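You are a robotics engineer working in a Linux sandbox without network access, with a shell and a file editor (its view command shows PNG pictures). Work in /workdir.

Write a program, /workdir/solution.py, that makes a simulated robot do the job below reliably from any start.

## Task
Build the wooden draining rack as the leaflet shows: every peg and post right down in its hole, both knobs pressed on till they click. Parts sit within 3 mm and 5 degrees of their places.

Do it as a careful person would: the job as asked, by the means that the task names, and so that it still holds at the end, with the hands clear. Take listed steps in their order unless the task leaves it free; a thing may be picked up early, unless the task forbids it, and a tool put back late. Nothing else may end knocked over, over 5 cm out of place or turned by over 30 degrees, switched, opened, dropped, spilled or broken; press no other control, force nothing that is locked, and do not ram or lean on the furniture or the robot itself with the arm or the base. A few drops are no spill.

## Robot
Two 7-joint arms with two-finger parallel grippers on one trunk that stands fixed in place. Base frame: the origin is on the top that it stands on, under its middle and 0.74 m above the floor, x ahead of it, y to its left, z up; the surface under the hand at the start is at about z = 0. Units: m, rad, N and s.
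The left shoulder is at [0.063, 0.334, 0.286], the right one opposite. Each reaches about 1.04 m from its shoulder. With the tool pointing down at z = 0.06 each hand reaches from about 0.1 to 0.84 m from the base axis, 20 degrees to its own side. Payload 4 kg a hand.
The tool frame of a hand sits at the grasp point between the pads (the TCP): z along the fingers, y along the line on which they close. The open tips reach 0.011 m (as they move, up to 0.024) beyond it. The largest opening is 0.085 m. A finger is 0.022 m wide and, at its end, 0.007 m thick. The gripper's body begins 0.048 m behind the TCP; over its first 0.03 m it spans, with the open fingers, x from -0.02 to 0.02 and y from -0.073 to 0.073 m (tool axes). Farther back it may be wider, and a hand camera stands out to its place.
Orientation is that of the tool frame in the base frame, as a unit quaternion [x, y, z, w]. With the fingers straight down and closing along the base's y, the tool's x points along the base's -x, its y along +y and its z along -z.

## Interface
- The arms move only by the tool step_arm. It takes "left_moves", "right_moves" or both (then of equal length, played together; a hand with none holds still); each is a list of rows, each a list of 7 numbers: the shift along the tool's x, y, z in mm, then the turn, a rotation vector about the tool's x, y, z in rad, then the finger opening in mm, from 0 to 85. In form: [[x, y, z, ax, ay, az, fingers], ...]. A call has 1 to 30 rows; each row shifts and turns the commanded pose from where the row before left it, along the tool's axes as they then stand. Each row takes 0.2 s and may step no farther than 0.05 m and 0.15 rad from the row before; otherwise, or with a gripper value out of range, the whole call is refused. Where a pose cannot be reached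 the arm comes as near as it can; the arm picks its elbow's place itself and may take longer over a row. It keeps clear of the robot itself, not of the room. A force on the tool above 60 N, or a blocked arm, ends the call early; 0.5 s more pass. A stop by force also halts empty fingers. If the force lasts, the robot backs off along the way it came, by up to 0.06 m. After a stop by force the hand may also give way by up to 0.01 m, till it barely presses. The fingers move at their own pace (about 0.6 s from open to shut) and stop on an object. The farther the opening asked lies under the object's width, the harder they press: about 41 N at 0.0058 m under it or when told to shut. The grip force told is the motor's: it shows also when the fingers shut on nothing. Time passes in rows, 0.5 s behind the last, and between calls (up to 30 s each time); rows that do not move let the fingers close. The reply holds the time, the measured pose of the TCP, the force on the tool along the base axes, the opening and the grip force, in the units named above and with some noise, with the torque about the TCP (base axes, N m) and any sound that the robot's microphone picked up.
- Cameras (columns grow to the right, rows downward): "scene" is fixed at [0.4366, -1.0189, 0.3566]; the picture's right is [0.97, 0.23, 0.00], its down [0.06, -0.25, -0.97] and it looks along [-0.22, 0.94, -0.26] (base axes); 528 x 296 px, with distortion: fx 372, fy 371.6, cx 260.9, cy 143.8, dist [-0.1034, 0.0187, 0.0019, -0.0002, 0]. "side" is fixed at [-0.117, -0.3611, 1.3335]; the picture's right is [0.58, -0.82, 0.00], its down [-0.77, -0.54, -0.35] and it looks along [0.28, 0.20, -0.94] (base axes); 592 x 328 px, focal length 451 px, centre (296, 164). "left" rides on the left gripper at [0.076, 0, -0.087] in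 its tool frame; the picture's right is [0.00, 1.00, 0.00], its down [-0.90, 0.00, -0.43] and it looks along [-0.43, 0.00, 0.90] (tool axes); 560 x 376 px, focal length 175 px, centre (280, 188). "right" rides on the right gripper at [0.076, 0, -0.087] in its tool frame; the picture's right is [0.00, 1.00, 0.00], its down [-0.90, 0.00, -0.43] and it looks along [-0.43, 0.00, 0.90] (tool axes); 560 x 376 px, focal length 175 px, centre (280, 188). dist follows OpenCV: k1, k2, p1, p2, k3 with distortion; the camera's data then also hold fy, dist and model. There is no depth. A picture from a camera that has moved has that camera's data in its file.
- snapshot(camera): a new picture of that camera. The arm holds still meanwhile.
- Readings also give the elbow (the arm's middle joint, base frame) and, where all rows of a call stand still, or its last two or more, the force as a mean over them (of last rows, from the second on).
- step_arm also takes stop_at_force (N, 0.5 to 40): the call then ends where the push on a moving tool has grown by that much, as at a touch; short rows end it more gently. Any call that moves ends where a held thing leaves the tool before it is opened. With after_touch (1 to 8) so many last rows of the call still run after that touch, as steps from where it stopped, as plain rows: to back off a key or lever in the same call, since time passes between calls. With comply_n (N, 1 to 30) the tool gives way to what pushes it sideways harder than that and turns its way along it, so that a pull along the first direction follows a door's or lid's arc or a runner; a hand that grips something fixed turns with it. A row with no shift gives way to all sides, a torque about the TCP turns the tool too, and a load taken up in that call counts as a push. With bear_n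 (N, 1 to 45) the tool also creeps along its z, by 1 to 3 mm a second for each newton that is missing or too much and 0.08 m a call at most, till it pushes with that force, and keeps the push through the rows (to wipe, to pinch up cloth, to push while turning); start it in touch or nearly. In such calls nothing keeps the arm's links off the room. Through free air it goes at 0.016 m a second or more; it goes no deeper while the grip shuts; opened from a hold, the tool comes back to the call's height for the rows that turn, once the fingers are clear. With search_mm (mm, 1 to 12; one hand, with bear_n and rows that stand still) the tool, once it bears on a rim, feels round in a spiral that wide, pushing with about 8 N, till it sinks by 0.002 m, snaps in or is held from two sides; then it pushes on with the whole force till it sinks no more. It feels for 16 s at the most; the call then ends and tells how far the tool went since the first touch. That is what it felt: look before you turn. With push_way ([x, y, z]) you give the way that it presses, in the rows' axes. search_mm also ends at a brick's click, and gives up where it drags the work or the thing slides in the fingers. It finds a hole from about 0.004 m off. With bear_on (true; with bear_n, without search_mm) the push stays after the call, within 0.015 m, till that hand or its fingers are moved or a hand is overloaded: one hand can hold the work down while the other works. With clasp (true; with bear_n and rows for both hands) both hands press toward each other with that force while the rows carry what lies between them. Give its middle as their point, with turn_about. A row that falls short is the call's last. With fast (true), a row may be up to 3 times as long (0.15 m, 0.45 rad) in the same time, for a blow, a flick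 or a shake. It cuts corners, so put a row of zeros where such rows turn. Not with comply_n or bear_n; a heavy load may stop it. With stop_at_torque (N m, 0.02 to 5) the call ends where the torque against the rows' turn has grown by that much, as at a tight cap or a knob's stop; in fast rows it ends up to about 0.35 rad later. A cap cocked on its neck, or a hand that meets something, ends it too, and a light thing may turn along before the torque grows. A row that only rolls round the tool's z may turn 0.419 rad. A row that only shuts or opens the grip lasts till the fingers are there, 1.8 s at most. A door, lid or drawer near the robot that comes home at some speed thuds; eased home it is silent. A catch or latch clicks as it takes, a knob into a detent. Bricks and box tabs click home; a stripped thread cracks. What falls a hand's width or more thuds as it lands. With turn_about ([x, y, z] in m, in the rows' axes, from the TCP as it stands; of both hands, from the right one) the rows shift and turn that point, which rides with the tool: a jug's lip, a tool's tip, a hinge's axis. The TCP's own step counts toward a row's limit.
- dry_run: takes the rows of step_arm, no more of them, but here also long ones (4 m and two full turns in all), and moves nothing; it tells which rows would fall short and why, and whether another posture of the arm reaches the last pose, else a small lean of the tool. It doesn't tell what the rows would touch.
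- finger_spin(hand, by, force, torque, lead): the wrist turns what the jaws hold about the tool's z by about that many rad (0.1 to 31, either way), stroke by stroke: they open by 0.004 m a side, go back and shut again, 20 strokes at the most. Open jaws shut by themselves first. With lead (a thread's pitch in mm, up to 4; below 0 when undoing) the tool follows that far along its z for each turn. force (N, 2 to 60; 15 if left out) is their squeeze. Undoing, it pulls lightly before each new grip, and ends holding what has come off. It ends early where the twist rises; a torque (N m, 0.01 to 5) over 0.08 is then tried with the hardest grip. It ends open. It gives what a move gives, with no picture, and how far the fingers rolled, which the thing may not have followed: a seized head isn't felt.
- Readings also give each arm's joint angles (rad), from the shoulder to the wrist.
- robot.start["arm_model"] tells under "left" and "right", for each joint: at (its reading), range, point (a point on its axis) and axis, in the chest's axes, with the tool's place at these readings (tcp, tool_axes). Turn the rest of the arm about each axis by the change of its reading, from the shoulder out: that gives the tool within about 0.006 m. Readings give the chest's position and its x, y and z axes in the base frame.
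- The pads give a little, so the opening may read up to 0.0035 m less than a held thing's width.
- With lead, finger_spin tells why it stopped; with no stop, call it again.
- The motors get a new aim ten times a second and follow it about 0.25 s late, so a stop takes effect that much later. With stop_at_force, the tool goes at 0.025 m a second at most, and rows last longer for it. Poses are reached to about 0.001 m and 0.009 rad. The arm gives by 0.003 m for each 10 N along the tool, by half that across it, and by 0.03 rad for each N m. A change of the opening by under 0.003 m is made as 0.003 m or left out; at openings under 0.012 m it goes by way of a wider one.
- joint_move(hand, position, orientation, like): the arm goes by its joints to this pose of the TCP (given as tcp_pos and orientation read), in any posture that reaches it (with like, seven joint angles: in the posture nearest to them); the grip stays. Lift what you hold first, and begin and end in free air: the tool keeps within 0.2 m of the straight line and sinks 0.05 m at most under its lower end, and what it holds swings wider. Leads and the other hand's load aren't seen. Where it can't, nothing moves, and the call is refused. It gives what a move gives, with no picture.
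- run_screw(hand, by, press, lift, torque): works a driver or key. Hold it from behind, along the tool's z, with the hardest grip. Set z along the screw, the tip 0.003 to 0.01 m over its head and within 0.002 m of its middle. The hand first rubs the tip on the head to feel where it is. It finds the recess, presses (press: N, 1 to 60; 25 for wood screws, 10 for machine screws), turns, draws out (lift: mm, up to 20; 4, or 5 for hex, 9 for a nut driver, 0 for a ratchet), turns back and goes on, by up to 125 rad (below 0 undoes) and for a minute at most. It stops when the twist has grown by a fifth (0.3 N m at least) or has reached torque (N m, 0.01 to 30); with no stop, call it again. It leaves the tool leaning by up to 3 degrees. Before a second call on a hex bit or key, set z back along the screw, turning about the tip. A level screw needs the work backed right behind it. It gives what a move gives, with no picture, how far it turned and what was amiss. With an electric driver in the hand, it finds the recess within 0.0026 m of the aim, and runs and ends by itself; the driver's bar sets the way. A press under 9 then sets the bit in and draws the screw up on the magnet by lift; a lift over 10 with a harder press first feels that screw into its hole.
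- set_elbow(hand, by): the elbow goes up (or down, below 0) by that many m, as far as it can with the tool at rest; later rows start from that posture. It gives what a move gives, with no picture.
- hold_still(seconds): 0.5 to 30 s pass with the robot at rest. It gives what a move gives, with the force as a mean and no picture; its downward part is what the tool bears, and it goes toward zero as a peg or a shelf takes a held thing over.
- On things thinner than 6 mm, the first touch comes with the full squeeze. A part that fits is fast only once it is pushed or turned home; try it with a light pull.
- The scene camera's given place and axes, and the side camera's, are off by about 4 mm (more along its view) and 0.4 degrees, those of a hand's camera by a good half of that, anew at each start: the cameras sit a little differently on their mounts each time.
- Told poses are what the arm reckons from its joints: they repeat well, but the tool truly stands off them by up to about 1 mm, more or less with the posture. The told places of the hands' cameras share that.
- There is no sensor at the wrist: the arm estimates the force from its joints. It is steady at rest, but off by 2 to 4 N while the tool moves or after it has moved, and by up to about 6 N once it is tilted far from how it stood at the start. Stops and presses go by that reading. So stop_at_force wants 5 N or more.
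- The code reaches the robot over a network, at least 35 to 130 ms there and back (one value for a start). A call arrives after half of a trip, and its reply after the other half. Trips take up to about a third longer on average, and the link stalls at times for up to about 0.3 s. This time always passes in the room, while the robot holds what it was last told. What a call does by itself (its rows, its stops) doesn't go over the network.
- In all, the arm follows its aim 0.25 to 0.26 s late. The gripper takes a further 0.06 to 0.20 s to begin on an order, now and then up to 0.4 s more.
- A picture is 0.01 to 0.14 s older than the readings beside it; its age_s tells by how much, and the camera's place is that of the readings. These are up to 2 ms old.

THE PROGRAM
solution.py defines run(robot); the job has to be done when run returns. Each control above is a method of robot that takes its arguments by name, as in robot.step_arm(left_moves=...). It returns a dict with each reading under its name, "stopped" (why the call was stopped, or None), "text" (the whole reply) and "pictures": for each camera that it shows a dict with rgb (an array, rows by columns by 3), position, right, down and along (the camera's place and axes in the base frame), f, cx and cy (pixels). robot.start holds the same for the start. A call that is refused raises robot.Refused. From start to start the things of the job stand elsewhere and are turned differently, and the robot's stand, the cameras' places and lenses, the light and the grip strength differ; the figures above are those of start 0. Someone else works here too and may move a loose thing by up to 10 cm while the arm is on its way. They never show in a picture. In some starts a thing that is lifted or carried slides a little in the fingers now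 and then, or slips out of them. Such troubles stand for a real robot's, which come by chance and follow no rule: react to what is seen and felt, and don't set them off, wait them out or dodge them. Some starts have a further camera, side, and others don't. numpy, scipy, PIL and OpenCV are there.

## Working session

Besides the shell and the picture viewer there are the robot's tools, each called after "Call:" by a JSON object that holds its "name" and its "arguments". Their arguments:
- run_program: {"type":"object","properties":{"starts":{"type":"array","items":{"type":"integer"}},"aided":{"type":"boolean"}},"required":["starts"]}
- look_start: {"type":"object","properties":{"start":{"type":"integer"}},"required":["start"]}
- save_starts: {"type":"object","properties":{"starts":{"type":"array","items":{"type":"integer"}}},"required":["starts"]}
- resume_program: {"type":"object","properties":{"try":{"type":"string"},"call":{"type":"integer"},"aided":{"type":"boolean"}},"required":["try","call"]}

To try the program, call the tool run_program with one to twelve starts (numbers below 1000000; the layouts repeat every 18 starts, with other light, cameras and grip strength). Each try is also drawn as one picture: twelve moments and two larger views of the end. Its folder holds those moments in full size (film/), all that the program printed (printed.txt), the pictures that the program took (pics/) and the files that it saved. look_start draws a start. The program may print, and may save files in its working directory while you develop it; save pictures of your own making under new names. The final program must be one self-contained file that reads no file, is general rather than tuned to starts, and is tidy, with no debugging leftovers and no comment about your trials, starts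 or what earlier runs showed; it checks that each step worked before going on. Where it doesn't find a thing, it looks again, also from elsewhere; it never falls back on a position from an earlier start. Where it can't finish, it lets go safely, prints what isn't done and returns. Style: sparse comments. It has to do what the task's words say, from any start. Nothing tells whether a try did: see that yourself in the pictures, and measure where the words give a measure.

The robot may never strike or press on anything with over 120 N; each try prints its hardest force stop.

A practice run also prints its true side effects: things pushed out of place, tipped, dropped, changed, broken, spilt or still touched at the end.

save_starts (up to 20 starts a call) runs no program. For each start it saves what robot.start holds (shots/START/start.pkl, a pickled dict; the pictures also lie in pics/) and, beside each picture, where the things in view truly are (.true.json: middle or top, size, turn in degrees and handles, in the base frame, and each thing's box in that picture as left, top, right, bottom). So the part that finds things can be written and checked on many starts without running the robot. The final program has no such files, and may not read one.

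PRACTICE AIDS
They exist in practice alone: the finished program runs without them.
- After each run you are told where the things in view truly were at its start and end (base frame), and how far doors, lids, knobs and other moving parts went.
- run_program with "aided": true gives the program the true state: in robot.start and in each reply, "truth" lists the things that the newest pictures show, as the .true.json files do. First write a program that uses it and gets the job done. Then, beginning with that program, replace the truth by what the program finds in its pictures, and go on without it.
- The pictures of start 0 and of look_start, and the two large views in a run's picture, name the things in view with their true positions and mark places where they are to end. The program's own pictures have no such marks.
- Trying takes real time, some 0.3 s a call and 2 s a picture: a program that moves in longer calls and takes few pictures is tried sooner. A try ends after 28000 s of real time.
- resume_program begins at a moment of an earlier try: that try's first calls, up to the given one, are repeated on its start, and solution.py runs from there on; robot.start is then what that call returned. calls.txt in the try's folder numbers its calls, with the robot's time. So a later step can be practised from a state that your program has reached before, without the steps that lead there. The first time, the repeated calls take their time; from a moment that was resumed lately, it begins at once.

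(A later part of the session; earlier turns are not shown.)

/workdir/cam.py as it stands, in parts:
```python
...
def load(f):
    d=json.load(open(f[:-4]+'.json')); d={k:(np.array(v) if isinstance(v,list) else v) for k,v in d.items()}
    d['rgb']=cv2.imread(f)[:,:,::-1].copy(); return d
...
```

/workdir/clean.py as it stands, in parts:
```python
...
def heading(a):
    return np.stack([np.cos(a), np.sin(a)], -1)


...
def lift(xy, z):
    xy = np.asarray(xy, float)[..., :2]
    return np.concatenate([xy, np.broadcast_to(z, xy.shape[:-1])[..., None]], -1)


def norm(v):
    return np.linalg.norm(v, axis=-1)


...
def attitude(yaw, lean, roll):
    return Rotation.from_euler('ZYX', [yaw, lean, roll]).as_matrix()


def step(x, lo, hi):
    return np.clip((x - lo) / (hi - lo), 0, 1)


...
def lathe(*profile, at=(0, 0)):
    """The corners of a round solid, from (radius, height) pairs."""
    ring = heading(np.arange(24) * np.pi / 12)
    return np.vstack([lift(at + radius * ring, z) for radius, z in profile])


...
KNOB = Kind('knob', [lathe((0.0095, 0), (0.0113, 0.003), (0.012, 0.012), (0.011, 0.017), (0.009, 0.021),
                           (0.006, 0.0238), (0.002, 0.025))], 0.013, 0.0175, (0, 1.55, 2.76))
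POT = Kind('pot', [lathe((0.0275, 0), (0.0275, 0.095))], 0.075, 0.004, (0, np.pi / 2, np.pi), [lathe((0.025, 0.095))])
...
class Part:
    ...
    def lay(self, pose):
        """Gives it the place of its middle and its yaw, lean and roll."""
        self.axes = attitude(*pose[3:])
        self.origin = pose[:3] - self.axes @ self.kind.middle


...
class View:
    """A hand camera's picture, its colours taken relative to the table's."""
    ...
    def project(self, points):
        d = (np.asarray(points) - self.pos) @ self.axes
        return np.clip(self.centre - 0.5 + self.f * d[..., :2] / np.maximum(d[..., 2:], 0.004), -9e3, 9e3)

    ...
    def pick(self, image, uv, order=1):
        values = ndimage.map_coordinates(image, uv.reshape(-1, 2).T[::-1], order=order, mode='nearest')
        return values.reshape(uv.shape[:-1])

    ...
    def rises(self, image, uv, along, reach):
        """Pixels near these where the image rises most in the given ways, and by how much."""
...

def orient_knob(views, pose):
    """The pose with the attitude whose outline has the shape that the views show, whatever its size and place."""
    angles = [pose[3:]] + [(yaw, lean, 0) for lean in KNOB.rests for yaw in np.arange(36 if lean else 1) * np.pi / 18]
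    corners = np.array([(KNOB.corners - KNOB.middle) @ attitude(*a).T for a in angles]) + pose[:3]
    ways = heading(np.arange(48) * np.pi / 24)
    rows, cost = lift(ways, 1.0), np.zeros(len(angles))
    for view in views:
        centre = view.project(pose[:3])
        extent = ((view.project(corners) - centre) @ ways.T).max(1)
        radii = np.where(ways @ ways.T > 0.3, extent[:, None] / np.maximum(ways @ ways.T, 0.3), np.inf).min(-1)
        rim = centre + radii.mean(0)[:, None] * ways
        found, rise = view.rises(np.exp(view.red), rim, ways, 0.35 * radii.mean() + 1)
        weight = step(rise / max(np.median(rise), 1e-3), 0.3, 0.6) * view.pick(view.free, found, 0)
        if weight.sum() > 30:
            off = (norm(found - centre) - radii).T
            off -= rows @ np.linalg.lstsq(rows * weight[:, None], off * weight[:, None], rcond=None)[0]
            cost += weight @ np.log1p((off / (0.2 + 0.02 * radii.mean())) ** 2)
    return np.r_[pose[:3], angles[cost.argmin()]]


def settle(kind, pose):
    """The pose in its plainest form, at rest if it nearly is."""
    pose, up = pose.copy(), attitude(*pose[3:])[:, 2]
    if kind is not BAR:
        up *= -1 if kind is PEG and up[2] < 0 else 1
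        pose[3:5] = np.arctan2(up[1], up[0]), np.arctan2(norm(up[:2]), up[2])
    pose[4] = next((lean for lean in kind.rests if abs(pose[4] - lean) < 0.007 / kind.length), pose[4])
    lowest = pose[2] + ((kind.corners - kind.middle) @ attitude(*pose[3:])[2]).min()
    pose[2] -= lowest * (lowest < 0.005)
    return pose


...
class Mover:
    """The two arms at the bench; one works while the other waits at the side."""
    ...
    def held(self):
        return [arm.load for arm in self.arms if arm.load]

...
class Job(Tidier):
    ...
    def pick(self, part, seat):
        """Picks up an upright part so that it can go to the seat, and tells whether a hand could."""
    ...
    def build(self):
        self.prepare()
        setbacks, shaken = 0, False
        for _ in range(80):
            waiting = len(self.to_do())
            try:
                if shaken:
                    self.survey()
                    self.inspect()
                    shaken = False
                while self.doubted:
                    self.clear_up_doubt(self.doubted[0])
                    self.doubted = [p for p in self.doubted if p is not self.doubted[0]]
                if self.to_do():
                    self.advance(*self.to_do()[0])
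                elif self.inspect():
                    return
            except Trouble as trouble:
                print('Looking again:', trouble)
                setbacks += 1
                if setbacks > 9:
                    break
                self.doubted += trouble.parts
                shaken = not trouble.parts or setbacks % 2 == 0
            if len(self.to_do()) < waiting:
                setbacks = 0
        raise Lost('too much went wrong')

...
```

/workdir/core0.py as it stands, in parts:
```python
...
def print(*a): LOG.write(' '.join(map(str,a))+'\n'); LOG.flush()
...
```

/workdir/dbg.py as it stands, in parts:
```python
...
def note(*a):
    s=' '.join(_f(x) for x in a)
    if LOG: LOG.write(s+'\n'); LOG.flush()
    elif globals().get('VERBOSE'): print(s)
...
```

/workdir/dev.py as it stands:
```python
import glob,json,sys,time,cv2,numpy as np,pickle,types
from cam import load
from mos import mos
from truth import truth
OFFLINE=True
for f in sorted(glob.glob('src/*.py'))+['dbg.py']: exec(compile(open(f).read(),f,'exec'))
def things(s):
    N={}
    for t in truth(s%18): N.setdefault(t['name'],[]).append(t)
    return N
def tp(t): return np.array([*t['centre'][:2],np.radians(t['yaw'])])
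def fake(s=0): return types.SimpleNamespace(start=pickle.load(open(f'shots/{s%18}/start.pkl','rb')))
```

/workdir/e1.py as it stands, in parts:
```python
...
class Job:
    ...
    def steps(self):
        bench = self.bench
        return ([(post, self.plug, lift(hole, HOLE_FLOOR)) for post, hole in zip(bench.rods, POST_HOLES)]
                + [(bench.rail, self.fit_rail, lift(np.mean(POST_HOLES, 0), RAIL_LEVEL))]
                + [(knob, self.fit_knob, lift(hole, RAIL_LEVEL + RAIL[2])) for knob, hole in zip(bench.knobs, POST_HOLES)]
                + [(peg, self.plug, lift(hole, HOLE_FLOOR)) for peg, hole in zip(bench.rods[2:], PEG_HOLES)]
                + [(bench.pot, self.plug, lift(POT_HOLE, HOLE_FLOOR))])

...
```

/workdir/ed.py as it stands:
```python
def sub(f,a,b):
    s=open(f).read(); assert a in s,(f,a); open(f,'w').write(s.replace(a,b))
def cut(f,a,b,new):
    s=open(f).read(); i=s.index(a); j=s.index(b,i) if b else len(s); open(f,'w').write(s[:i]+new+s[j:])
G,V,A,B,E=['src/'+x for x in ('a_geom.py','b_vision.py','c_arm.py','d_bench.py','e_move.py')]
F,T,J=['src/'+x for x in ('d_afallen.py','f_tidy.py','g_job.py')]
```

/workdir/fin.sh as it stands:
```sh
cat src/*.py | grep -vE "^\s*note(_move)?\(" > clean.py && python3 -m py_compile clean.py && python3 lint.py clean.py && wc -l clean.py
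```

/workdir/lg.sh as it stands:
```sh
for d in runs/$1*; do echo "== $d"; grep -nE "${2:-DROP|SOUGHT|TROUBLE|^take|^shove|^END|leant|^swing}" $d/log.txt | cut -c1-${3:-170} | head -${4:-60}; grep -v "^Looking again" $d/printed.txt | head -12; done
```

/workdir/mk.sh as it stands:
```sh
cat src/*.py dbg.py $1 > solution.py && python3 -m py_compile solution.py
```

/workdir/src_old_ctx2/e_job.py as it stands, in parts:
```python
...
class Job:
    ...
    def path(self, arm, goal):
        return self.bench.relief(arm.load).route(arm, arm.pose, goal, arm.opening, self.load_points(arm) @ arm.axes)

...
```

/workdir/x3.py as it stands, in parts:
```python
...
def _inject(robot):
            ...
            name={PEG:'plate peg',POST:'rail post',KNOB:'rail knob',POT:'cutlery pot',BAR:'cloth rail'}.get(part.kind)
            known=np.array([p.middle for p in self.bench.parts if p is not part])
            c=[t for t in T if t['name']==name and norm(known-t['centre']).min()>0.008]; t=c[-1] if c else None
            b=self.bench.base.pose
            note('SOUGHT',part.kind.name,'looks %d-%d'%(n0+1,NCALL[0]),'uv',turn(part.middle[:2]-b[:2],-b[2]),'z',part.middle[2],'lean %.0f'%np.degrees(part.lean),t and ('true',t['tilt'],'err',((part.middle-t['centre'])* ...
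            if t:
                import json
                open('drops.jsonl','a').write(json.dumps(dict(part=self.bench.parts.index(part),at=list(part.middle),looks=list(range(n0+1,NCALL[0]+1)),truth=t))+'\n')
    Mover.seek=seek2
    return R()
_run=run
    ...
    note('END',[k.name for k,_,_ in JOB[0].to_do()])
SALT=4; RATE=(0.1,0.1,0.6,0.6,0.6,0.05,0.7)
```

```bash
cd /workdir && cat > t30.py <<'EOF'
from rep import *
import pickle
D=[d for d in pickle.load(open('/tmp/knobs.pkl','rb')) if norm(d[3][:3]-d[2])<0.01]
def mk(d):
    v=View.__new__(View); v.__dict__.update(d); return v
RESTS=(0,1.55,2.2,2.76,np.pi)
angles=np.array([(yaw, lean, 0) for lean in RESTS for yaw in np.arange(36 if 0<lean<3 else 1) * np.pi / 18])
axes=np.array([attitude(*a) for a in angles])
def costs(views,pose):
    corners, bore = ((p - KNOB.middle) @ axes.transpose(0, 2, 1) + pose[:3] for p in (KNOB.corners, lathe((0.0015,0),(0.0035,0))))
    ways = heading(np.arange(48) * np.pi / 24)
    rows, cost, dark = lift(ways, 1.0), np.zeros(len(angles)), np.zeros(len(angles))
    for view in views:
        centre = view.project(pose[:3])
        extent = ((view.project(corners) - centre) @ ways.T).max(1)
        radii = np.where(ways @ ways.T > 0.3, extent[:, None] / np.maximum(ways @ ways.T, 0.3), np.inf).min(-1)
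        rim = centre + radii.mean(0)[:, None] * ways
        found, rise = view.rises(np.exp(view.red), rim, ways, 0.35 * radii.mean() + 1)
        weight = step(rise / max(np.median(rise), 1e-3), 0.3, 0.6) * view.pick(view.free, found, 0)
        if weight.sum() > 30:
            off = (norm(found - centre) - radii).T
            fit = np.linalg.lstsq(rows * weight[:, None], off * weight[:, None], rcond=None)[0]
            cost += weight @ np.log1p(((off - rows @ fit) / (0.2 + 0.02 * radii.mean())) ** 2)
            facing = np.maximum(axes[:, :, 2] @ (pose[:3] - view.pos) / norm(pose[:3] - view.pos), 0)
            body = np.median(view.pick(view.light, centre + 0.65 * (found - centre)))
            shade = body - view.pick(view.light, view.project(bore) + fit[:2].T[:, None])
            dark += np.sqrt(facing) * (step(shade, LO, HI).mean(1) - 0.35)
    return cost,dark
for LO,HI in ((0.2,0.7),(0.3,0.9)):
  C=[costs([mk(d) for d in rec],pose) for name,tilt,T,pose,rec in D]
  for K in (0,20,40,80,160):
    bad=[]
    for (name,tilt,T,pose,rec),(c,d) in zip(D,C):
        k=(c-K*d).argmin()
        if abs(np.degrees(angles[k,1])-tilt)>25: bad.append('%s %d->%d'%(name,tilt,np.degrees(angles[k,1])))
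    print(LO,K,len(bad),len(D),bad)
out=[]
for (name,tilt,T,pose,rec),(c,d) in zip(D,C):
    if not tilt: continue
    k0,k=c.argmin(),(c-60*d).argmin(); t=c-60*d
    rev=[i for i in range(len(angles)) if axes[i][:,2]@axes[k][:,2]<0.3]
    print('%-11s %3d | outline %3d %3d | both %3d %3d dark %.2f margin %.0f'%(name,tilt,*np.degrees(angles[k0,1::-1]),*np.degrees(angles[k,1::-1]),d[k],t[rev].min()-t[k]))
EOF
python3 t30.py
```

```text
0.2 0 7 46 ['017_6.3 89->158', '017_6.4 88->158', '017_7.3 89->158', '018_20.1 0->88', '027_452.9 180->0', '027_452.11 180->0', '027_452.12 180->0']
0.2 20 3 46 ['017_6.3 89->158', '017_6.4 88->0', '018_20.1 0->88']
0.2 40 3 46 ['017_6.3 89->0', '017_6.4 88->0', '018_20.1 0->88']
0.2 80 3 46 ['017_6.3 89->0', '017_6.4 88->0', '018_20.1 0->88']
0.2 160 3 46 ['017_6.3 89->0', '017_6.4 88->0', '018_20.1 0->88']
0.3 0 7 46 ['017_6.3 89->158', '017_6.4 88->158', '017_7.3 89->158', '018_20.1 0->88', '027_452.9 180->0', '027_452.11 180->0', '027_452.12 180->0']
0.3 20 3 46 ['017_6.3 89->158', '017_6.4 88->0', '018_20.1 0->88']
0.3 40 3 46 ['017_6.3 89->0', '017_6.4 88->0', '018_20.1 0->88']
0.3 80 3 46 ['017_6.3 89->0', '017_6.4 88->0', '018_20.1 0->88']
0.3 160 3 46 ['017_6.3 89->0', '017_6.4 88->0', '018_20.1 0->88']
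016_2.0      89 | outline  88 190 | both  88 190 dark -0.07 margin 34
016_2.1      88 | outline  88  90 | both  88  90 dark 0.19 margin 77
016_4.1      89 | outline  88 160 | both  88 160 dark 0.16 margin 126
017_10.3     88 | outline  88  70 | both  88  70 dark -0.16 margin 61
017_12.2    158 | outline 158 180 | both 158 190 dark 1.23 margin 199
017_12.3    158 | outline 158 190 | both 158 190 dark 1.91 margin 207
017_6.3      89 | outline 158  80 | both   0   0 dark 0.00 margin 18
017_6.4      88 | outline 158 219 | both   0   0 dark 0.00 margin 18
017_7.3      89 | outline 158   0 | both  88   0 dark 0.00 margin 13
017_9.3      88 | outline  88 270 | both  88 270 dark 0.40 margin 33
023_420.0    88 | outline  88  20 | both  88  20 dark -0.08 margin 117
023_420.1    88 | outline  88 219 | both  88 219 dark 0.00 margin 79
024_419.3    88 | outline  88 170 | both  88 170 dark 1.59 margin 168
024_419.4    87 | outline  88 180 | both  88 180 dark 1.37 margin 151
024_419.5    88 | outline  88  90 | both  88  90 dark 0.45 margin 61
024_419.6    88 | outline  88  90 | both  88  90 dark 0.12 margin 96
024_419.7    87 | outline  88 340 | both  88 340 dark -0.39 margin 112
024_419.8    89 | outline  88  70 | both  88  70 dark -0.61 margin 9
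027_452.4    86 | outline  88  50 | both  88  50 dark 0.01 margin 86
027_452.5    88 | outline  88 250 | both  88 250 dark -0.01 margin 123
027_452.7    88 | outline  88  70 | both  88 250 dark 1.09 margin 57
027_452.8   180 | outline 180   0 | both 180   0 dark 1.98 margin 138
027_452.9   180 | outline   0   0 | both 180   0 dark 2.54 margin 152
027_452.11  180 | outline   0   0 | both 180   0 dark 2.25 margin 131
027_452.12  180 | outline   0   0 | both 180   0 dark 2.24 margin 134
027_452.13   89 | outline  88  80 | both  88  80 dark 0.31 margin 124
027_452.14   89 | outline  88  70 | both  88  70 dark 0.38 margin 142
027_459.2   128 | outline 126 210 | both 126 210 dark -0.34 margin 84
```

```bash
cd /workdir && cat > /tmp/e.py <<'EOF'
from ed import *
cut(F,"def orient_knob(","def settle(",'''def orient_knob(views, pose):
    """The pose with the attitude that best explains the knob's outline and the dark spot of its bore."""
    angles = [(yaw, lean, 0) for lean in KNOB.rests for yaw in np.arange(36 if lean % np.pi else 1) * np.pi / 18]
    axes = np.array([attitude(*a) for a in angles])
    corners, bore = ((points - KNOB.middle) @ axes.transpose(0, 2, 1) + pose[:3]
                     for points in (KNOB.corners, lathe((0.0015, 0), (0.0035, 0))))
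    ways = heading(np.arange(48) * np.pi / 24)
    rows, cost = lift(ways, 1.0), np.zeros(len(angles))
    for view in views:
        centre, line = view.project(pose[:3]), pose[:3] - view.pos
        extent = ((view.project(corners) - centre) @ ways.T).max(1)
        radii = np.where(ways @ ways.T > 0.3, extent[:, None] / np.maximum(ways @ ways.T, 0.3), np.inf).min(-1)
        rim = centre + radii.mean(0)[:, None] * ways
        found, rise = view.rises(np.exp(view.red), rim, ways, 0.35 * radii.mean() + 1)
        weight = step(rise / max(np.median(rise), 1e-3), 0.3, 0.6) * view.pick(view.free, found, 0)
        if weight.sum() > 30:
            off = (norm(found - centre) - radii).T
            fit = np.linalg.lstsq(rows * weight[:, None], off * weight[:, None], rcond=None)[0]
            cost += weight @ np.log1p(((off - rows @ fit) / (0.2 + 0.02 * radii.mean())) ** 2)
            body = np.median(view.pick(view.light, centre + 0.65 * (found - centre)))
            dark = step(body - view.pick(view.light, view.project(bore) + fit[:2].T[:, None]), 0.3, 0.9).mean(1)
            cost -= 50 * np.sqrt(np.maximum(axes[:, :, 2] @ line / norm(line), 0)) * (dark - 0.35)
    return np.r_[pose[:3], angles[cost.argmin()]]


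''')
sub(G,"0.013, 0.0175, (0, 1.55, 2.76))","0.013, 0.0175, (0, 1.55, 2.2, 2.76, np.pi))")
sub(J,"shaken = not trouble.parts or setbacks % 2 == 0","shaken = not any(p in self.held() for p in trouble.parts) or setbacks % 2 == 0")
sub('x3.py',"""    Mover.seek=seek2
""","""        if FLIP and part.kind is KNOB and abs(part.lean-1.55)<0.1 and not flipped:
            flipped.append(1); u=part.axes[:,2]; part.lay(np.r_[part.middle,np.arctan2(-u[1],-u[0]),1.55,0]); note('DROP flipped belief')
    Mover.seek=seek2; flipped=[]
    prepare=Job.prepare
    def prepare2(self): self.steps=self.steps[:ONLY]; prepare(self)
    Job.prepare=prepare2
""")
sub('x3.py',"SALT=4; RATE=(0.1,0.1,0.6,0.6,0.6,0.05,0.7)","SALT=5; RATE=(0.0,0.0,0.0,1,1,0.05,0.7); ONLY=5; FLIP=True")
EOF
PYTHONPATH=. python3 /tmp/e.py; sh fin.sh; sh mk.sh x3.py; cat > /tmp/t.py <<'EOF'
import sys; sys.path.insert(0,'.')
from rep import *
D=[d for d in pickle.load(open('/tmp/knobs.pkl','rb')) if norm(d[3][:3]-d[2])<0.01]
def mk(d):
    v=View.__new__(View); v.__dict__.update(d); return v
print([(n,t) for n,t,T,pose,rec in D if abs(np.degrees(orient_knob([mk(d) for d in rec],pose)[4])-t)>25])
EOF
python3 /tmp/t.py
```

```text
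undefined top self
2005 clean.py
[('017_6.3', 89), ('017_6.4', 88), ('018_20.1', 0)]
```

Call:
{"name": "run_program", "arguments": {"starts": [468,473,479], "aided": true}}

```text
start 468: the program ran to its end; ended at 909 s after 496 calls; force stops 0; side effects: none; picture: runs/028_start468/film.png
truly, at the start (base frame, m): rack base middle [0.276, -0.2, 0.015], turned -68.0 degrees; plate peg middle [0.143, 0.075, 0.056], turned -106.0 degrees; plate peg middle [0.155, 0.118, 0.056], turned -106.0 degrees; plate peg middle [0.186, 0.062, 0.056], turned -106.0 degrees; plate peg middle [0.198, 0.106, 0.056], turned -106.0 degrees; plate peg middle [0.23, 0.05, 0.056], turned -106.0 degrees; plate peg middle [0.242, 0.094, 0.056], turned -106.0 degrees; plate peg middle [0.273, 0.038, 0.056], turned -106.0 degrees; plate peg middle [0.285, 0.082, 0.056], turned -106.0 degrees; rail post middle [0.316, 0.026, 0.089], turned -106.0 degrees; rail post middle [0.328, 0.07, 0.089], turned -106.0 degrees; cloth rail middle [0.446, -0.182, 0.007], turned 85.0 degrees; cutlery pot middle [0.342, -0.429, 0.048], turned -92.0 degrees; rail knob middle [0.132, -0.431, 0.013], turned -11.0 degrees; rail knob middle [0.13, -0.506, 0.013], turned -84.0 degrees; rack leaflet middle [0.588, -0.193, 0.133], turned -91.0 degrees
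truly, at the end (base frame, m): rack base middle [0.276, -0.2, 0.015], turned -68.0 degrees; plate peg middle [0.143, 0.075, 0.056], turned -106.0 degrees; plate peg middle [0.155, 0.118, 0.056], turned -106.0 degrees; plate peg middle [0.186, 0.062, 0.056], turned -106.0 degrees; plate peg middle [0.198, 0.106, 0.056], turned -106.0 degrees; plate peg middle [0.23, 0.05, 0.056], turned -106.0 degrees; plate peg middle [0.242, 0.094, 0.056], turned -106.0 degrees; plate peg middle [0.273, 0.038, 0.056], turned -106.0 degrees; plate peg middle [0.285, 0.082, 0.056], turned -106.0 degrees; rail post middle [0.276, -0.062, 0.091], turned -106.0 degrees; rail post middle [0.373, -0.299, 0.091], turned -99.0 degrees; cloth rail middle [0.325, -0.181, 0.152], turned 112.0 degrees; cutlery pot middle [0.342, -0.429, 0.048], turned -92.0 degrees; rail knob middle [0.373, -0.299, 0.172], turned -174.0 degrees; rail knob middle [0.276, -0.062, 0.172], turned -169.0 degrees; swivel spout middle [0.362, -0.59, 0.057], turned -180.0 degrees
truly, parts that move: white pizza box lid flap turns from 90 (shut) to 0 (open) degrees: 0 at the start, 0 to 0 on the way, 0 at the end; white pizza box right lid wing turns from 90 (shut) to 0 (open) degrees: 0 at the start, 0 to 0 on the way, 0 at the end
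Looking again: the knob was dropped on purpose
Looking again: the knob was dropped on purpose

start 473: the program ran to its end; ended at 1074 s after 684 calls; force stops 0; side effects: none; picture: runs/028_start473/film.png
truly, at the start (base frame, m): rack base middle [0.203, -0.006, 0.015], turned -90.0 degrees; plate peg middle [0.129, 0.218, 0.056], turned -96.0 degrees; plate peg middle [0.134, 0.263, 0.056], turned -96.0 degrees; plate peg middle [0.174, 0.213, 0.056], turned -96.0 degrees; plate peg middle [0.179, 0.258, 0.056], turned -96.0 degrees; plate peg middle [0.219, 0.208, 0.056], turned -96.0 degrees; plate peg middle [0.224, 0.253, 0.056], turned -96.0 degrees; plate peg middle [0.264, 0.204, 0.056], turned -96.0 degrees; plate peg middle [0.268, 0.249, 0.056], turned -96.0 degrees; rail post middle [0.308, 0.199, 0.089], turned -96.0 degrees; rail post middle [0.313, 0.244, 0.089], turned -96.0 degrees; cloth rail middle [0.368, -0.065, 0.007], turned 84.0 degrees; cutlery pot middle [0.019, -0.094, 0.048], turned 105.0 degrees; rail knob middle [0.237, -0.241, 0.013], turned 124.0 degrees; rail knob middle [0.017, -0.241, 0.013], turned -47.0 degrees; rack leaflet middle [0.537, 0.01, 0.133], turned -90.0 degrees
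truly, at the end (base frame, m): rack base middle [0.203, -0.006, 0.015], turned -90.0 degrees; plate peg middle [0.129, 0.218, 0.056], turned -96.0 degrees; plate peg middle [0.134, 0.263, 0.056], turned -96.0 degrees; plate peg middle [0.174, 0.213, 0.056], turned -96.0 degrees; plate peg middle [0.179, 0.258, 0.056], turned -96.0 degrees; plate peg middle [0.219, 0.208, 0.056], turned -96.0 degrees; plate peg middle [0.224, 0.253, 0.056], turned -96.0 degrees; plate peg middle [0.264, 0.204, 0.056], turned -96.0 degrees; plate peg middle [0.268, 0.249, 0.056], turned -96.0 degrees; rail post middle [0.255, 0.123, 0.091], turned -90.0 degrees; rail post middle [0.255, -0.134, 0.091], turned 124.0 degrees; cloth rail middle [0.255, -0.006, 0.152], turned 90.0 degrees; cutlery pot middle [0.019, -0.094, 0.048], turned 105.0 degrees; rail knob middle [0.255, 0.123, 0.172], turned 8.0 degrees; rail knob middle [0.255, -0.134, 0.172], turned -85.0 degrees; white pizza box lid flap middle [0.208, 0.715, 0.002], turned to 0.0 degrees (shut 90.0, open 0.0)
truly, parts that move: white pizza box lid flap turns from 90 (shut) to 0 (open) degrees: 0 at the start, 0 to 0 on the way, 0 at the end
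Looking again: the knob was dropped on purpose
Looking again: the knob is not between the fingers
Looking again: the knob was dropped on purpose

start 479: the program ran to its end; ended at 738 s after 442 calls; force stops 0; side effects: none; picture: runs/028_start479/film.png
truly, at the start (base frame, m): rack base middle [0.274, 0.01, 0.015], turned -53.0 degrees; plate peg middle [0.274, 0.295, 0.056], turned -113.0 degrees; plate peg middle [0.292, 0.336, 0.056], turned -113.0 degrees; plate peg middle [0.316, 0.277, 0.056], turned -113.0 degrees; plate peg middle [0.333, 0.319, 0.056], turned -113.0 degrees; plate peg middle [0.357, 0.26, 0.056], turned -113.0 degrees; plate peg middle [0.375, 0.301, 0.056], turned -113.0 degrees; plate peg middle [0.399, 0.242, 0.056], turned -113.0 degrees; plate peg middle [0.416, 0.284, 0.056], turned -113.0 degrees; rail post middle [0.44, 0.225, 0.089], turned -113.0 degrees; rail post middle [0.458, 0.267, 0.089], turned -113.0 degrees; cloth rail middle [0.467, -0.122, 0.007], turned -92.0 degrees; cutlery pot middle [0.298, -0.301, 0.048], turned -13.0 degrees; rail knob middle [0.292, -0.204, 0.013], turned -59.0 degrees; rail knob middle [0.08, -0.166, 0.013], turned 91.0 degrees; peg holder middle [0.366, 0.281, 0.012], turned -113.0 degrees
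truly, at the end (base frame, m): rack base middle [0.274, 0.009, 0.015], turned -53.0 degrees; plate peg middle [0.274, 0.295, 0.056], turned -113.0 degrees; plate peg middle [0.292, 0.336, 0.056], turned -113.0 degrees; plate peg middle [0.316, 0.277, 0.056], turned -113.0 degrees; plate peg middle [0.333, 0.319, 0.056], turned -113.0 degrees; plate peg middle [0.357, 0.26, 0.056], turned -113.0 degrees; plate peg middle [0.375, 0.301, 0.056], turned -113.0 degrees; plate peg middle [0.399, 0.242, 0.056], turned -113.0 degrees; plate peg middle [0.416, 0.284, 0.056], turned -113.0 degrees; rail post middle [0.238, 0.143, 0.091], turned -36.0 degrees; rail post middle [0.393, -0.061, 0.091], turned -152.0 degrees; cloth rail middle [0.317, 0.041, 0.152], turned -53.0 degrees; cutlery pot middle [0.298, -0.301, 0.048], turned -13.0 degrees; rail knob middle [0.238, 0.143, 0.172], turned 5.0 degrees; rail knob middle [0.393, -0.061, 0.172], turned -103.0 degrees; plinth ring middle [0.273, -0.765, 0.007], turned -90.0 degrees
truly, parts that move: white pizza box lid flap turns from 90 (shut) to 0 (open) degrees: 0 at the start, 0 to 0 on the way, 0 at the end
Looking again: the rail slipped out of the fingers
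Looking again: the knob was dropped on purpose
Looking again: the knob was dropped on purpose
```

```bash
cd /workdir; sh lg.sh 028 "DROP|SOUGHT|TROUBLE [^t]|TROUBLE the [a-z]* [^w]|^take|^set|^shove|^END| find " 130 48
```

```text
== runs/028_start468
1:PLANNED DROPS (3 4)
41:   find base 0.851 [0.274 -0.201 -1.181] 0.973
42:   find base 0.851 [0.276 -0.201 1.961] 0.336
43:   find base 0.606 [0.290 -0.240 -1.180] 0.561
44:   find base 0.606 [0.289 -0.230 1.963] 0.306
45:   find base 0.581 [0.263 -0.165 -1.182] 0.572
46:   find base 0.581 [0.261 -0.163 1.969] 0.236
48:   find holder 0.563 [0.237 0.074 -0.273] 0.983
50:   find holder 0.358 [0.264 0.063 2.871] 0.538
52:   find holder 0.334 [0.210 0.078 -0.273] 0.613
53:   find rail 0.872 [0.446 -0.182 1.480] 0.938
54:   find rail 0.710 [0.443 -0.219 1.478] 0.525
55:   find rail 0.707 [0.451 -0.138 1.482] 0.503
56:   find pot 0.260 [0.343 -0.430 0.000] 0.957
57:   find knob 0.789 [0.129 -0.509 0.000] 1.000
58:   find knob 0.753 [0.131 -0.434 -0.000] 1.000
59:   find knob 0.661 [0.525 -0.343 0.000] 0.606
60:   find knob 0.753 [0.131 -0.434 -0.000] 1.000
61:   find knob 0.661 [0.525 -0.343 0.000] 0.606
62:   find knob 0.277 [0.527 -0.108 0.000] 0.642
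225:DROP knob 12 14 [0.258 -0.460 0.121]
304:SOUGHT knob looks 45-50 uv [0.247 -0.164] z 0.012 lean 89 (true 88 err (1.000 -1.000 1.000))
305:DROP flipped belief
306:take knob 5.224 right 0.042 [0.221 -0.484 0.028 0.873 0.450] [0.221 -0.484 0.052 0.873 0.450]
315:set knob -4.033 [0.544 0.123 0.021 -0.368 -1.100]
354:SOUGHT knob looks 51-56 uv [-0.190 0.379] z 0.013 lean 180 (true 180 err (-1.000 -1.000 -0.000))
355:take knob 10.863 left 0.042 [0.560 0.131 0.024 -1.833 -0.900] [0.560 0.131 0.048 -1.833 -0.900]
364:set knob 7.684 [0.511 0.158 0.025 1.007 0.678]
397:SOUGHT knob looks 57-62 uv [-0.237 0.342] z 0.012 lean 89 (true 88 err (-1.000 1.000 0.000))
398:take knob 1.255 left 0.042 [0.498 0.139 0.027 -2.094 0.600] [0.498 0.139 0.051 -2.094 0.600]
407:set knob -4.592 [0.467 0.122 0.023 -2.403 -0.951]
439:SOUGHT knob looks 63-68 uv [-0.223 0.284] z 0.013 lean 0 (true 0 err (-1.000 0.000 -0.000))
494:DROP knob 11 15 [0.206 -0.448 0.070]
573:SOUGHT knob looks 87-92 uv [0.201 -0.188] z 0.013 lean 0 (true 0 err (0.000 -1.000 -0.000))
627:END ()
== runs/028_start473
1:PLANNED DROPS (3 4 13)
39:   find base 0.879 [0.204 -0.003 -1.571] 0.937
40:   find base 0.879 [0.204 -0.017 1.574] 0.234
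41:   find base 0.624 [0.204 0.034 -1.571] 0.555
42:   find base 0.624 [0.227 0.065 1.592] 0.291
43:   find base 0.611 [0.204 -0.043 -1.571] 0.544
44:   find base 0.611 [0.204 -0.033 1.572] 0.286
46:   find holder 0.574 [0.223 0.230 -0.106] 1.000
48:   find holder 0.370 [0.256 0.228 3.037] 0.599
50:   find holder 0.370 [-0.065 0.003 -0.036] 0.345
51:   find rail 0.883 [0.369 -0.065 1.475] 0.955
52:   find rail 0.723 [0.366 -0.095 1.477] 0.611
53:   find rail 0.709 [0.373 -0.023 1.474] 0.474
54:   find pot 0.264 [0.019 -0.088 -0.000] 0.890
55:   find knob 0.791 [0.236 -0.240 0.000] 1.000
56:   find knob 0.656 [0.012 -0.240 0.000] 1.000
57:   find knob 0.586 [0.256 -0.767 -0.000] 0.798
58:   find knob 0.656 [0.012 -0.240 0.000] 1.000
59:   find knob 0.586 [0.256 -0.767 -0.000] 0.798
60:   find knob 0.452 [0.469 -0.136 0.000] 1.000
230:DROP knob 12 18 [0.272 0.026 0.194]
299:SOUGHT knob looks 47-52 uv [0.045 0.226] z 0.013 lean 0 (true 0 err (-0.000 1.000 -0.000))
359:TROUBLE the knob is not between the fingers
457:SOUGHT knob looks 71-77 uv [0.235 -0.186] z 0.012 lean 0 (true 0 err (-1.000 1.000 -1.000))
574:DROP knob 7 13 [0.165 -0.164 0.158]
649:SOUGHT knob looks 91-96 uv [0.187 0.055] z 0.013 lean 89 (true 89 err (-0.000 -1.000 1.000))
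650:DROP flipped belief
651:take knob 11.066 left 0.042 [0.251 -0.195 0.028 -3.054 0.450] [0.235 -0.196 0.061 -3.054 0.450]
660:set knob -2.412 [0.420 0.322 0.023 -2.157 -1.101]
665:set knob -1.202 [0.270 0.480 0.023 2.866 -1.101]
705:SOUGHT knob looks 97-102 uv [-0.491 0.052] z 0.013 lean 180 (true 180 err (0.000 0.000 -0.000))
706:take knob 12.182 right 0.042 [0.260 0.471 0.024 1.833 -0.900] [0.260 0.471 0.048 1.833 -0.900]
719:set knob 13.417 [0.359 -0.032 0.025 -1.491 0.670]
751:SOUGHT knob looks 103-108 uv [0.014 0.157] z 0.013 lean 89 (true 88 err (0.000 -2.000 1.000))
752:take knob 1.217 right 0.042 [0.361 -0.012 0.028 1.571 0.450] [0.361 -0.012 0.052 1.571 0.450]
761:set knob -3.356 [0.235 0.427 0.021 2.158 -1.101]
800:SOUGHT knob looks 109-114 uv [-0.446 0.021] z 0.013 lean 0 (true 0 err (-0.000 -0.000 -0.000))
855:END ()
== runs/028_start479
1:PLANNED DROPS (3 4 13)
40:   find base 0.920 [0.273 0.009 -0.921] 0.993
41:   find base 0.920 [0.273 0.009 2.221] 0.352
42:   find base 0.627 [0.250 0.042 -0.921] 0.546
43:   find base 0.627 [0.253 0.045 2.231] 0.228
44:   find base 0.597 [0.297 -0.023 -0.922] 0.546
45:   find base 0.597 [0.291 -0.012 2.227] 0.283
47:   find holder 0.619 [0.366 0.280 -0.399] 1.000
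49:   find holder 0.390 [0.339 0.290 -0.402] 0.721
51:   find holder 0.369 [0.429 0.251 2.743] 0.643
52:   find rail 0.880 [0.466 -0.122 1.534] 0.899
53:   find rail 0.701 [0.463 -0.155 1.532] 0.585
54:   find rail 0.677 [0.466 -0.079 1.532] 0.502
55:   find pot 0.440 [0.300 -0.301 -0.000] 0.859
56:   find knob 0.804 [0.292 -0.203 0.000] 1.000
57:   find knob 0.797 [0.078 -0.166 0.000] 1.000
58:   find knob 0.567 [0.360 -0.769 0.000] 0.564
59:   find knob 0.797 [0.078 -0.166 0.000] 1.000
60:   find knob 0.567 [0.360 -0.769 0.000] 0.564
61:   find knob 0.561 [0.568 -0.142 -0.000] 1.000
188:TROUBLE the rail slipped out of the fingers
262:SOUGHT rail looks 40-45 uv [0.222 0.073] z 0.007 lean 0 (true 0 err (-0.000 1.000 0.000))
317:DROP knob 9 13 [0.320 -0.092 0.137]
390:SOUGHT knob looks 64-69 uv [0.135 -0.052] z 0.042 lean 0 (true 0 err (-1.000 -0.000 -1.000))
439:DROP knob 6 12 [0.154 -0.157 0.070]
520:SOUGHT knob looks 88-93 uv [0.046 -0.224] z 0.013 lean 0 (true 0 err (-0.000 -0.000 -0.000))
571:END ()
```

```bash
cd /workdir && sed -n '61,100p;340,460p' runs/028_start473/log.txt | grep -v "dry\|look#" | cut -c1-200 | awk '!/^      [lr] t/ || (NR>24 && NR<40)'; grep -n "look#" runs/028_start473/log.txt | awk -F: '$1>335 && $1<362'
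```

```text
cal left 3 [-2.1 0.9 -3.1 4.0 2.7 0.9] [0.204 -0.007 -1.570]
cal right 3 [1.745 0.120 1.353 1.935 1.490 1.236] [0.203 -0.005 -1.573]
   stayed base [1.220 -0.841 1.046] 0.959
   stayed holder [-0.270 0.035 0.389] 1.000
   stayed rail [0.731 -0.197 0.402] 0.955
   stayed pot [-0.024 -0.876 -0.000] 0.921
   stayed knob [0.424 0.169 0.000] 1.000
   stayed knob [2.451 -0.239 0.000] 1.000
plan post 1.240 right 0.034 [0.310 0.198 0.130 1.129 0.000] [0.256 0.123 0.132 1.162 0.000]
   sight holder [-0.699 2.344 -3.553] 0.772
plan knob 50.010 left 0.042 [0.018 -0.235 0.030 1.051 0.300] [0.259 -0.134 0.189 -0.274 0.300]
      r t386 19 [319.7 -144.7 401.7] 0.685 -0.002 F0,0,-1 e707/-0 g38.0    
      r t390 18 [364.9 -421.5 401.4] -0.261 -0.001 F-0,-0,-1 e707/-0 g38.0    
      r t394 18 [181.3 -640.2 399.8] -1.203 -0.001 F0,0,-1 e706/0 g38.0    
      l t398 16 [366.8 420.0 399.7] 1.148 -0.004 F3,-0,1 e707/-0 g42.0    
      l t402 16 [301.7 120.9 401.5] 1.098 -0.001 F3,-1,0 e707/-0 g42.0    
      l t406 16 [18.1 -234.9 401.3] 1.046 0.302 F3,0,1 e661/9 g42.0    
   sight knob [2.346 -3.362 -0.000] 1.000
      l t411 9 [18.9 -234.9 279.7] 1.047 0.303 F2,-1,1 e654/10 g42.0  {'stop_a': 12}  (left hand out of reach, approached as far as the arm can: row 4 (row 4: the arm would meet the other arm; short b
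   sight knob [-0.070 0.108 0.000] 1.000
      l t412 1 [18.9 -234.9 279.8] 1.047 0.303 F2,-1,1 e654/11 g42.0    
      l t413 7 [18.9 -234.9 279.8] 1.047 0.303 F2,-0,1 e654/11 g42.0  {'stop_a': 8}  (left hand out of reach, approached as far as the arm can: row 1 (row 1: the arm would meet the other arm; short by
      l t414 2 [18.9 -234.9 279.8] 1.047 0.303 F2,-1,1 e654/11 g0.0    
      l t416 2 [18.9 -234.9 279.8] 1.047 0.303 F2,-0,1 e654/11 g42.8    
TROUBLE the knob is not between the fingers
      l t420 18 [306.8 41.7 359.2] 0.561 0.235 F1,-2,0 e694/4 g42.8    
   stayed base [1.411 0.132 0.729] 0.898
   stayed holder [0.005 -0.263 1.423] 1.000
   stayed pot [0.221 0.216 -0.000] 0.835
   stayed knob [-2.152 2.512 -0.000] 1.000
   stayed base [-0.502 -0.034 0.211] 0.852
   shows post [0.071 0.000 -0.009]
   shows post [0.017 0.001 0.012]
   shows rail [0.299 -0.011 0.026]
   shows knob [0.068 0.000 0.000]
   hunt knob 3 ((0.225 [0.016 -0.239 0.012] [-2.986 2.200]) (-0.013 [0.259 -0.133 0.171] [-0.000 0.000]))
   hunt knob 6 ((0.134 [0.016 -0.240 0.012] [-3.039 2.200]))
SOUGHT knob looks 71-77 uv [0.235 -0.186] z 0.012 lean 0 (true 0 err (-1.000 1.000 -1.000))
plan knob 49.974 right 0.042 [0.008 -0.232 0.028 2.422 0.700] [0.257 -0.122 0.187 1.391 0.700]
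350:    look#58 l
353:    look#59 l
```

```bash
cd /workdir && sed -n '336,358p' runs/028_start473/log.txt | cut -c1-330; grep -l "out of reach" runs/02[2-8]*/log.txt | wc -l; grep -h "out of reach" runs/02[2-8]*/log.txt | grep "stop_a\|bear" | cut -c1-260 | head -20
```

```text
   dry right 18 right hand would fall short: row 5, 6, 7, 8, 9, 10, 11, 12, 13, 14, 15, 16, 17 (row 5: joint 6 at its end (1 is at the shoulder); short by 0.007 m and 0.0 rad; another posture of the arm reaches the last pose)
   dry right 17 right hand would fall short: row 7, 8, 9, 10, 11, 12, 13, 14, 15, 16 (row 7: joint 6 at its end (1 is at the shoulder); short by 0.028 m and 0.035 rad; another posture of the arm reaches the last pose)
   dry right 18 right hand would fall short: row 4, 5, 6, 7, 8, 9, 10, 11, 12, 13, 14, 15, 16, 17 (row 4: joint 6 at its end (1 is at the shoulder); short by 0.075 m and 0.017 rad; another posture of the arm reaches the last pose)
   dry right 20 right hand would fall short: row 9, 10, 11, 12, 13, 14, 15, 16, 17, 18, 19 (row 9: the arm would meet the robot's body; short by 0.046 m and 0.017 rad; another posture of the arm reaches the last pose)
plan knob 50.010 left 0.042 [0.018 -0.235 0.030 1.051 0.300] [0.259 -0.134 0.189 -0.274 0.300]
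   dry right 18 every row is in reach
      r t386 19 [319.7 -144.7 401.7] 0.685 -0.002 F0,0,-1 e707/-0 g38.0    
      r t390 18 [364.9 -421.5 401.4] -0.261 -0.001 F-0,-0,-1 e707/-0 g38.0    
      r t394 18 [181.3 -640.2 399.8] -1.203 -0.001 F0,0,-1 e706/0 g38.0    
   dry left 19 every row is in reach
   dry left 27 every row is in reach
      l t398 16 [366.8 420.0 399.7] 1.148 -0.004 F3,-0,1 e707/-0 g42.0    
      l t402 16 [301.7 120.9 401.5] 1.098 -0.001 F3,-1,0 e707/-0 g42.0    
      l t406 16 [18.1 -234.9 401.3] 1.046 0.302 F3,0,1 e661/9 g42.0    
    look#58 l
   sight knob [2.346 -3.362 -0.000] 1.000
      l t411 9 [18.9 -234.9 279.7] 1.047 0.303 F2,-1,1 e654/10 g42.0  {'stop_a': 12}  (left hand out of reach, approached as far as the arm can: row 4 (row 4: the arm would meet the other arm; short by 0.024 m and 0.0 rad))
    look#59 l
   sight knob [-0.070 0.108 0.000] 1.000
      l t412 1 [18.9 -234.9 279.8] 1.047 0.303 F2,-1,1 e654/11 g42.0    
      l t413 7 [18.9 -234.9 279.8] 1.047 0.303 F2,-0,1 e654/11 g42.0  {'stop_a': 8}  (left hand out of reach, approached as far as the arm can: row 1 (row 1: the arm would meet the other arm; short by 0.036 m and 0.0 rad))
      l t414 2 [18.9 -234.9 279.8] 1.047 0.303 F2,-1,1 e654/11 g0.0    
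      l t416 2 [18.9 -234.9 279.8] 1.047 0.303 F2,-0,1 e654/11 g42.8    
6
      l t274 9 [19.1 -238.4 278.3] 1.053 0.302 F2,-2,-1 e662/1 g41.6  {'stop_a': 12}  (left hand out of reach, approached as far as the arm can: row 4 (row 4: the arm would meet the other arm; short by 0.023 m and 0.0 rad))
      l t411 9 [18.9 -234.9 279.7] 1.047 0.303 F2,-1,1 e654/10 g42.0  {'stop_a': 12}  (left hand out of reach, approached as far as the arm can: row 4 (row 4: the arm would meet the other arm; short by 0.024 m and 0.0 rad))
      l t413 7 [18.9 -234.9 279.8] 1.047 0.303 F2,-0,1 e654/11 g42.0  {'stop_a': 8}  (left hand out of reach, approached as far as the arm can: row 1 (row 1: the arm would meet the other arm; short by 0.036 m and 0.0 rad))
      l t516 1 [102.8 -217.2 398.7] -3.633 -0.001 F2,-1,1 e582/46 g85.3  {'stop_a': 12}  (left hand out of reach, approached as far as the arm can: row 1 (row 1: the arm would meet the other arm; short by 0.007 m and 0.0 rad))
```

```bash
cd /workdir && sed -n '299,336p' runs/028_start473/log.txt | cut -c1-200; grep -n -B12 -A8 "t274 9" runs/02*/log.txt | cut -c1-220 | head -40
```

```text
SOUGHT knob looks 47-52 uv [0.045 0.226] z 0.013 lean 0 (true 0 err (-0.000 1.000 -0.000))
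plan knob 52.080 right 0.042 [0.426 -0.050 0.030 3.149 0.150] [0.253 0.125 0.189 2.464 0.150]
   dry right 11 every row is in reach
   dry right 17 every row is in reach
      r t344 18 [395.4 -87.2 313.0] 0.905 0.076 F1,0,-0 e685/2 g42.4    
      r t347 17 [425.9 -49.7 313.1] 3.142 0.146 F-1,-0,-0 e681/8 g42.4    
    look#53 r
   sight knob [-0.049 0.208 -0.000] 1.000
      r t358 7 [427.0 -50.4 71.2] 3.142 0.146 F-1,0,-0 e619/12 g42.4  {'stop_a': 12}  
    look#54 r
   sight knob [-0.034 0.455 -0.000] 0.988
      r t359 1 [426.8 -49.0 71.5] 3.150 0.146 F-1,-0,-1 e619/12 g42.4    
      r t361 2 [426.2 -49.7 30.1] 3.150 0.146 F-0,-1,-1 e599/10 g42.4  {'stop_a': 8}  
      r t362 2 [425.8 -49.6 30.2] 3.152 0.154 F-1,-1,-1 e599/11 g23.5    
      r t363 3 [426.0 -49.8 55.7] 3.152 0.154 F-1,0,-2 e612/12 g23.5 foot [429.1 -49.8 25.5]   
   dry right 13 every row is in reach
      r t367 13 [396.4 0.2 323.8] 2.486 0.154 F0,1,-0 e668/8 g23.5 foot [398.8 -1.8 293.6]   
      r t370 13 [255.9 127.2 223.8] 1.266 0.152 F-0,0,-1 e623/5 g23.5 foot [254.9 124.3 193.6]   
    look#55 r
   sight base [-0.840 0.493 0.059] 0.810
      r t371 1 [256.9 126.2 219.5] 1.266 0.149 F-0,0,-1 e623/4 g23.5 foot [255.9 123.4 189.3] {'stop_a': 12}  
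    look#56 r
   sight base [0.717 -0.288 0.543] 0.810
   gauge [0.045 1.264 0.000] 0.879
      r t372 1 [255.3 124.6 203.6] 1.266 0.152 F0,1,-0 e620/5 g23.5 foot [254.4 123.0 173.4] {'stop_a': 8}  
      r t373 1 [256.3 125.6 203.8] 1.266 0.149 F-0,0,0 e620/5 g23.5 foot [255.4 124.1 173.6] {'stop_a': 8}  
      r t374 1 [256.2 125.5 203.8] 1.266 0.149 F-0,1,-0 e620/5 g23.5 foot [255.3 124.0 173.6] {'stop_a': 8}  
      r t374 1 [255.6 124.8 203.7] 1.266 0.149 F-0,0,-0 e621/4 g23.5 foot [254.7 123.3 173.5] {'stop_a': 8}  
      r t376 6 [255.2 125.8 189.9] 1.266 0.149 F-0,0,-1 e617/5 g23.5 foot [254.3 124.3 159.7] {'stop_a': 10} STOP  the force on the tool changed by as much as was a 
   lowered 0 [-0.741 0.759 0.686]
      r t378 6 [256.1 129.1 182.5] 1.267 0.131 F-1,-0,28 e616/5 g23.5 foot [255.3 128.1 152.3] {'bear_n': 30}  (heard: snap)
RESULT knob [0.3 4.6 -6.7]
      r t380 2 [256.3 129.2 182.6] 1.267 0.130 F-0,-0,-1 e617/4 g38.4    
      r t380 2 [256.1 125.5 213.9] 1.266 0.147 F-0,-0,-1 e623/5 g38.0    
    look#57 r
   sight base [-0.730 -0.246 -1.394] 0.840
plan knob 48.780 right 0.042 [0.007 -0.232 0.028 2.426 0.700] [0.246 -0.125 0.187 2.394 0.700]
   dry right 18 right hand would fall short: row 5, 6, 7, 8, 9, 10, 11, 12, 13, 14, 15, 16, 17 (row 5: joint 6 at its end (1 is at the shoulder); short by 0.007 m and 0.0 rad; another posture of the a
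runs/022_start401/log.txt-231-RESULT knob [2.6 -2.7 -5.9]
runs/022_start401/log.txt-232-      l t260 2 [258.8 119.6 183.9] -0.818 0.141 F2,-0,-1 e696/-0 g37.7    
runs/022_start401/log.txt-233-      l t262 2 [256.1 120.9 218.8] -0.817 0.150 F0,-1,-2 e700/0 g37.7    
runs/022_start401/log.txt-234-    look#36 l
runs/022_start401/log.txt-235-   sight base [-0.169 0.096 0.909] 0.808
runs/022_start401/log.txt-236-plan knob 50.369 left 0.042 [0.018 -0.239 0.030 1.051 0.300] [0.259 -0.135 0.189 -0.473 0.300]
runs/022_start401/log.txt-237-   dry left 9 every row is in reach
runs/022_start401/log.txt-238-   dry left 19 every row is in reach
runs/022_start401/log.txt-239-      l t266 13 [117.6 -99.0 230.3] 0.301 0.240 F1,-0,-0 e679/0 g41.6    
runs/022_start401/log.txt-240-      l t269 12 [18.6 -238.9 402.7] 1.053 0.300 F1,-0,-2 e667/1 g41.6    
runs/022_start401/log.txt-241-    look#37 l
runs/022_start401/log.txt-242-   sight knob [2.575 2.586 0.000] 1.000
runs/022_start401/log.txt:243:      l t274 9 [19.1 -238.4 278.3] 1.053 0.302 F2,-2,-1 e662/1 g41.6  {'stop_a': 12}  (left hand out of reach, approached as far as the arm can: row 4 (row 4: the arm would meet the other ar
runs/022_start401/log.txt-244-    look#38 l
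runs/022_start401/log.txt-245-   sight knob [-0.030 -0.385 0.000] 1.000
runs/022_start401/log.txt-246-      l t275 1 [19.7 -236.3 278.7] 1.053 0.302 F2,-2,-2 e663/1 g41.6    
runs/022_start401/log.txt-247-      l t286 7 [21.7 -235.4 29.4] 1.053 0.300 F3,-1,0 e579/0 g41.6  {'stop_a': 8}  
runs/022_start401/log.txt-248-      l t287 2 [21.9 -235.8 29.8] 1.054 0.301 F2,-1,1 e579/0 g23.1    
runs/022_start401/log.txt-249-      l t288 3 [21.5 -235.9 55.1] 1.053 0.301 F-0,-2,-2 e593/1 g23.1 foot [18.3 -241.5 25.3]   
runs/022_start401/log.txt-250-   dry left 13 every row is in reach
runs/022_start401/log.txt-251-      l t292 18 [98.2 -88.4 222.7] 0.839 -0.001 F1,-1,-1 e680/1 g23.1 foot [100.0 -86.3 192.3]   
```

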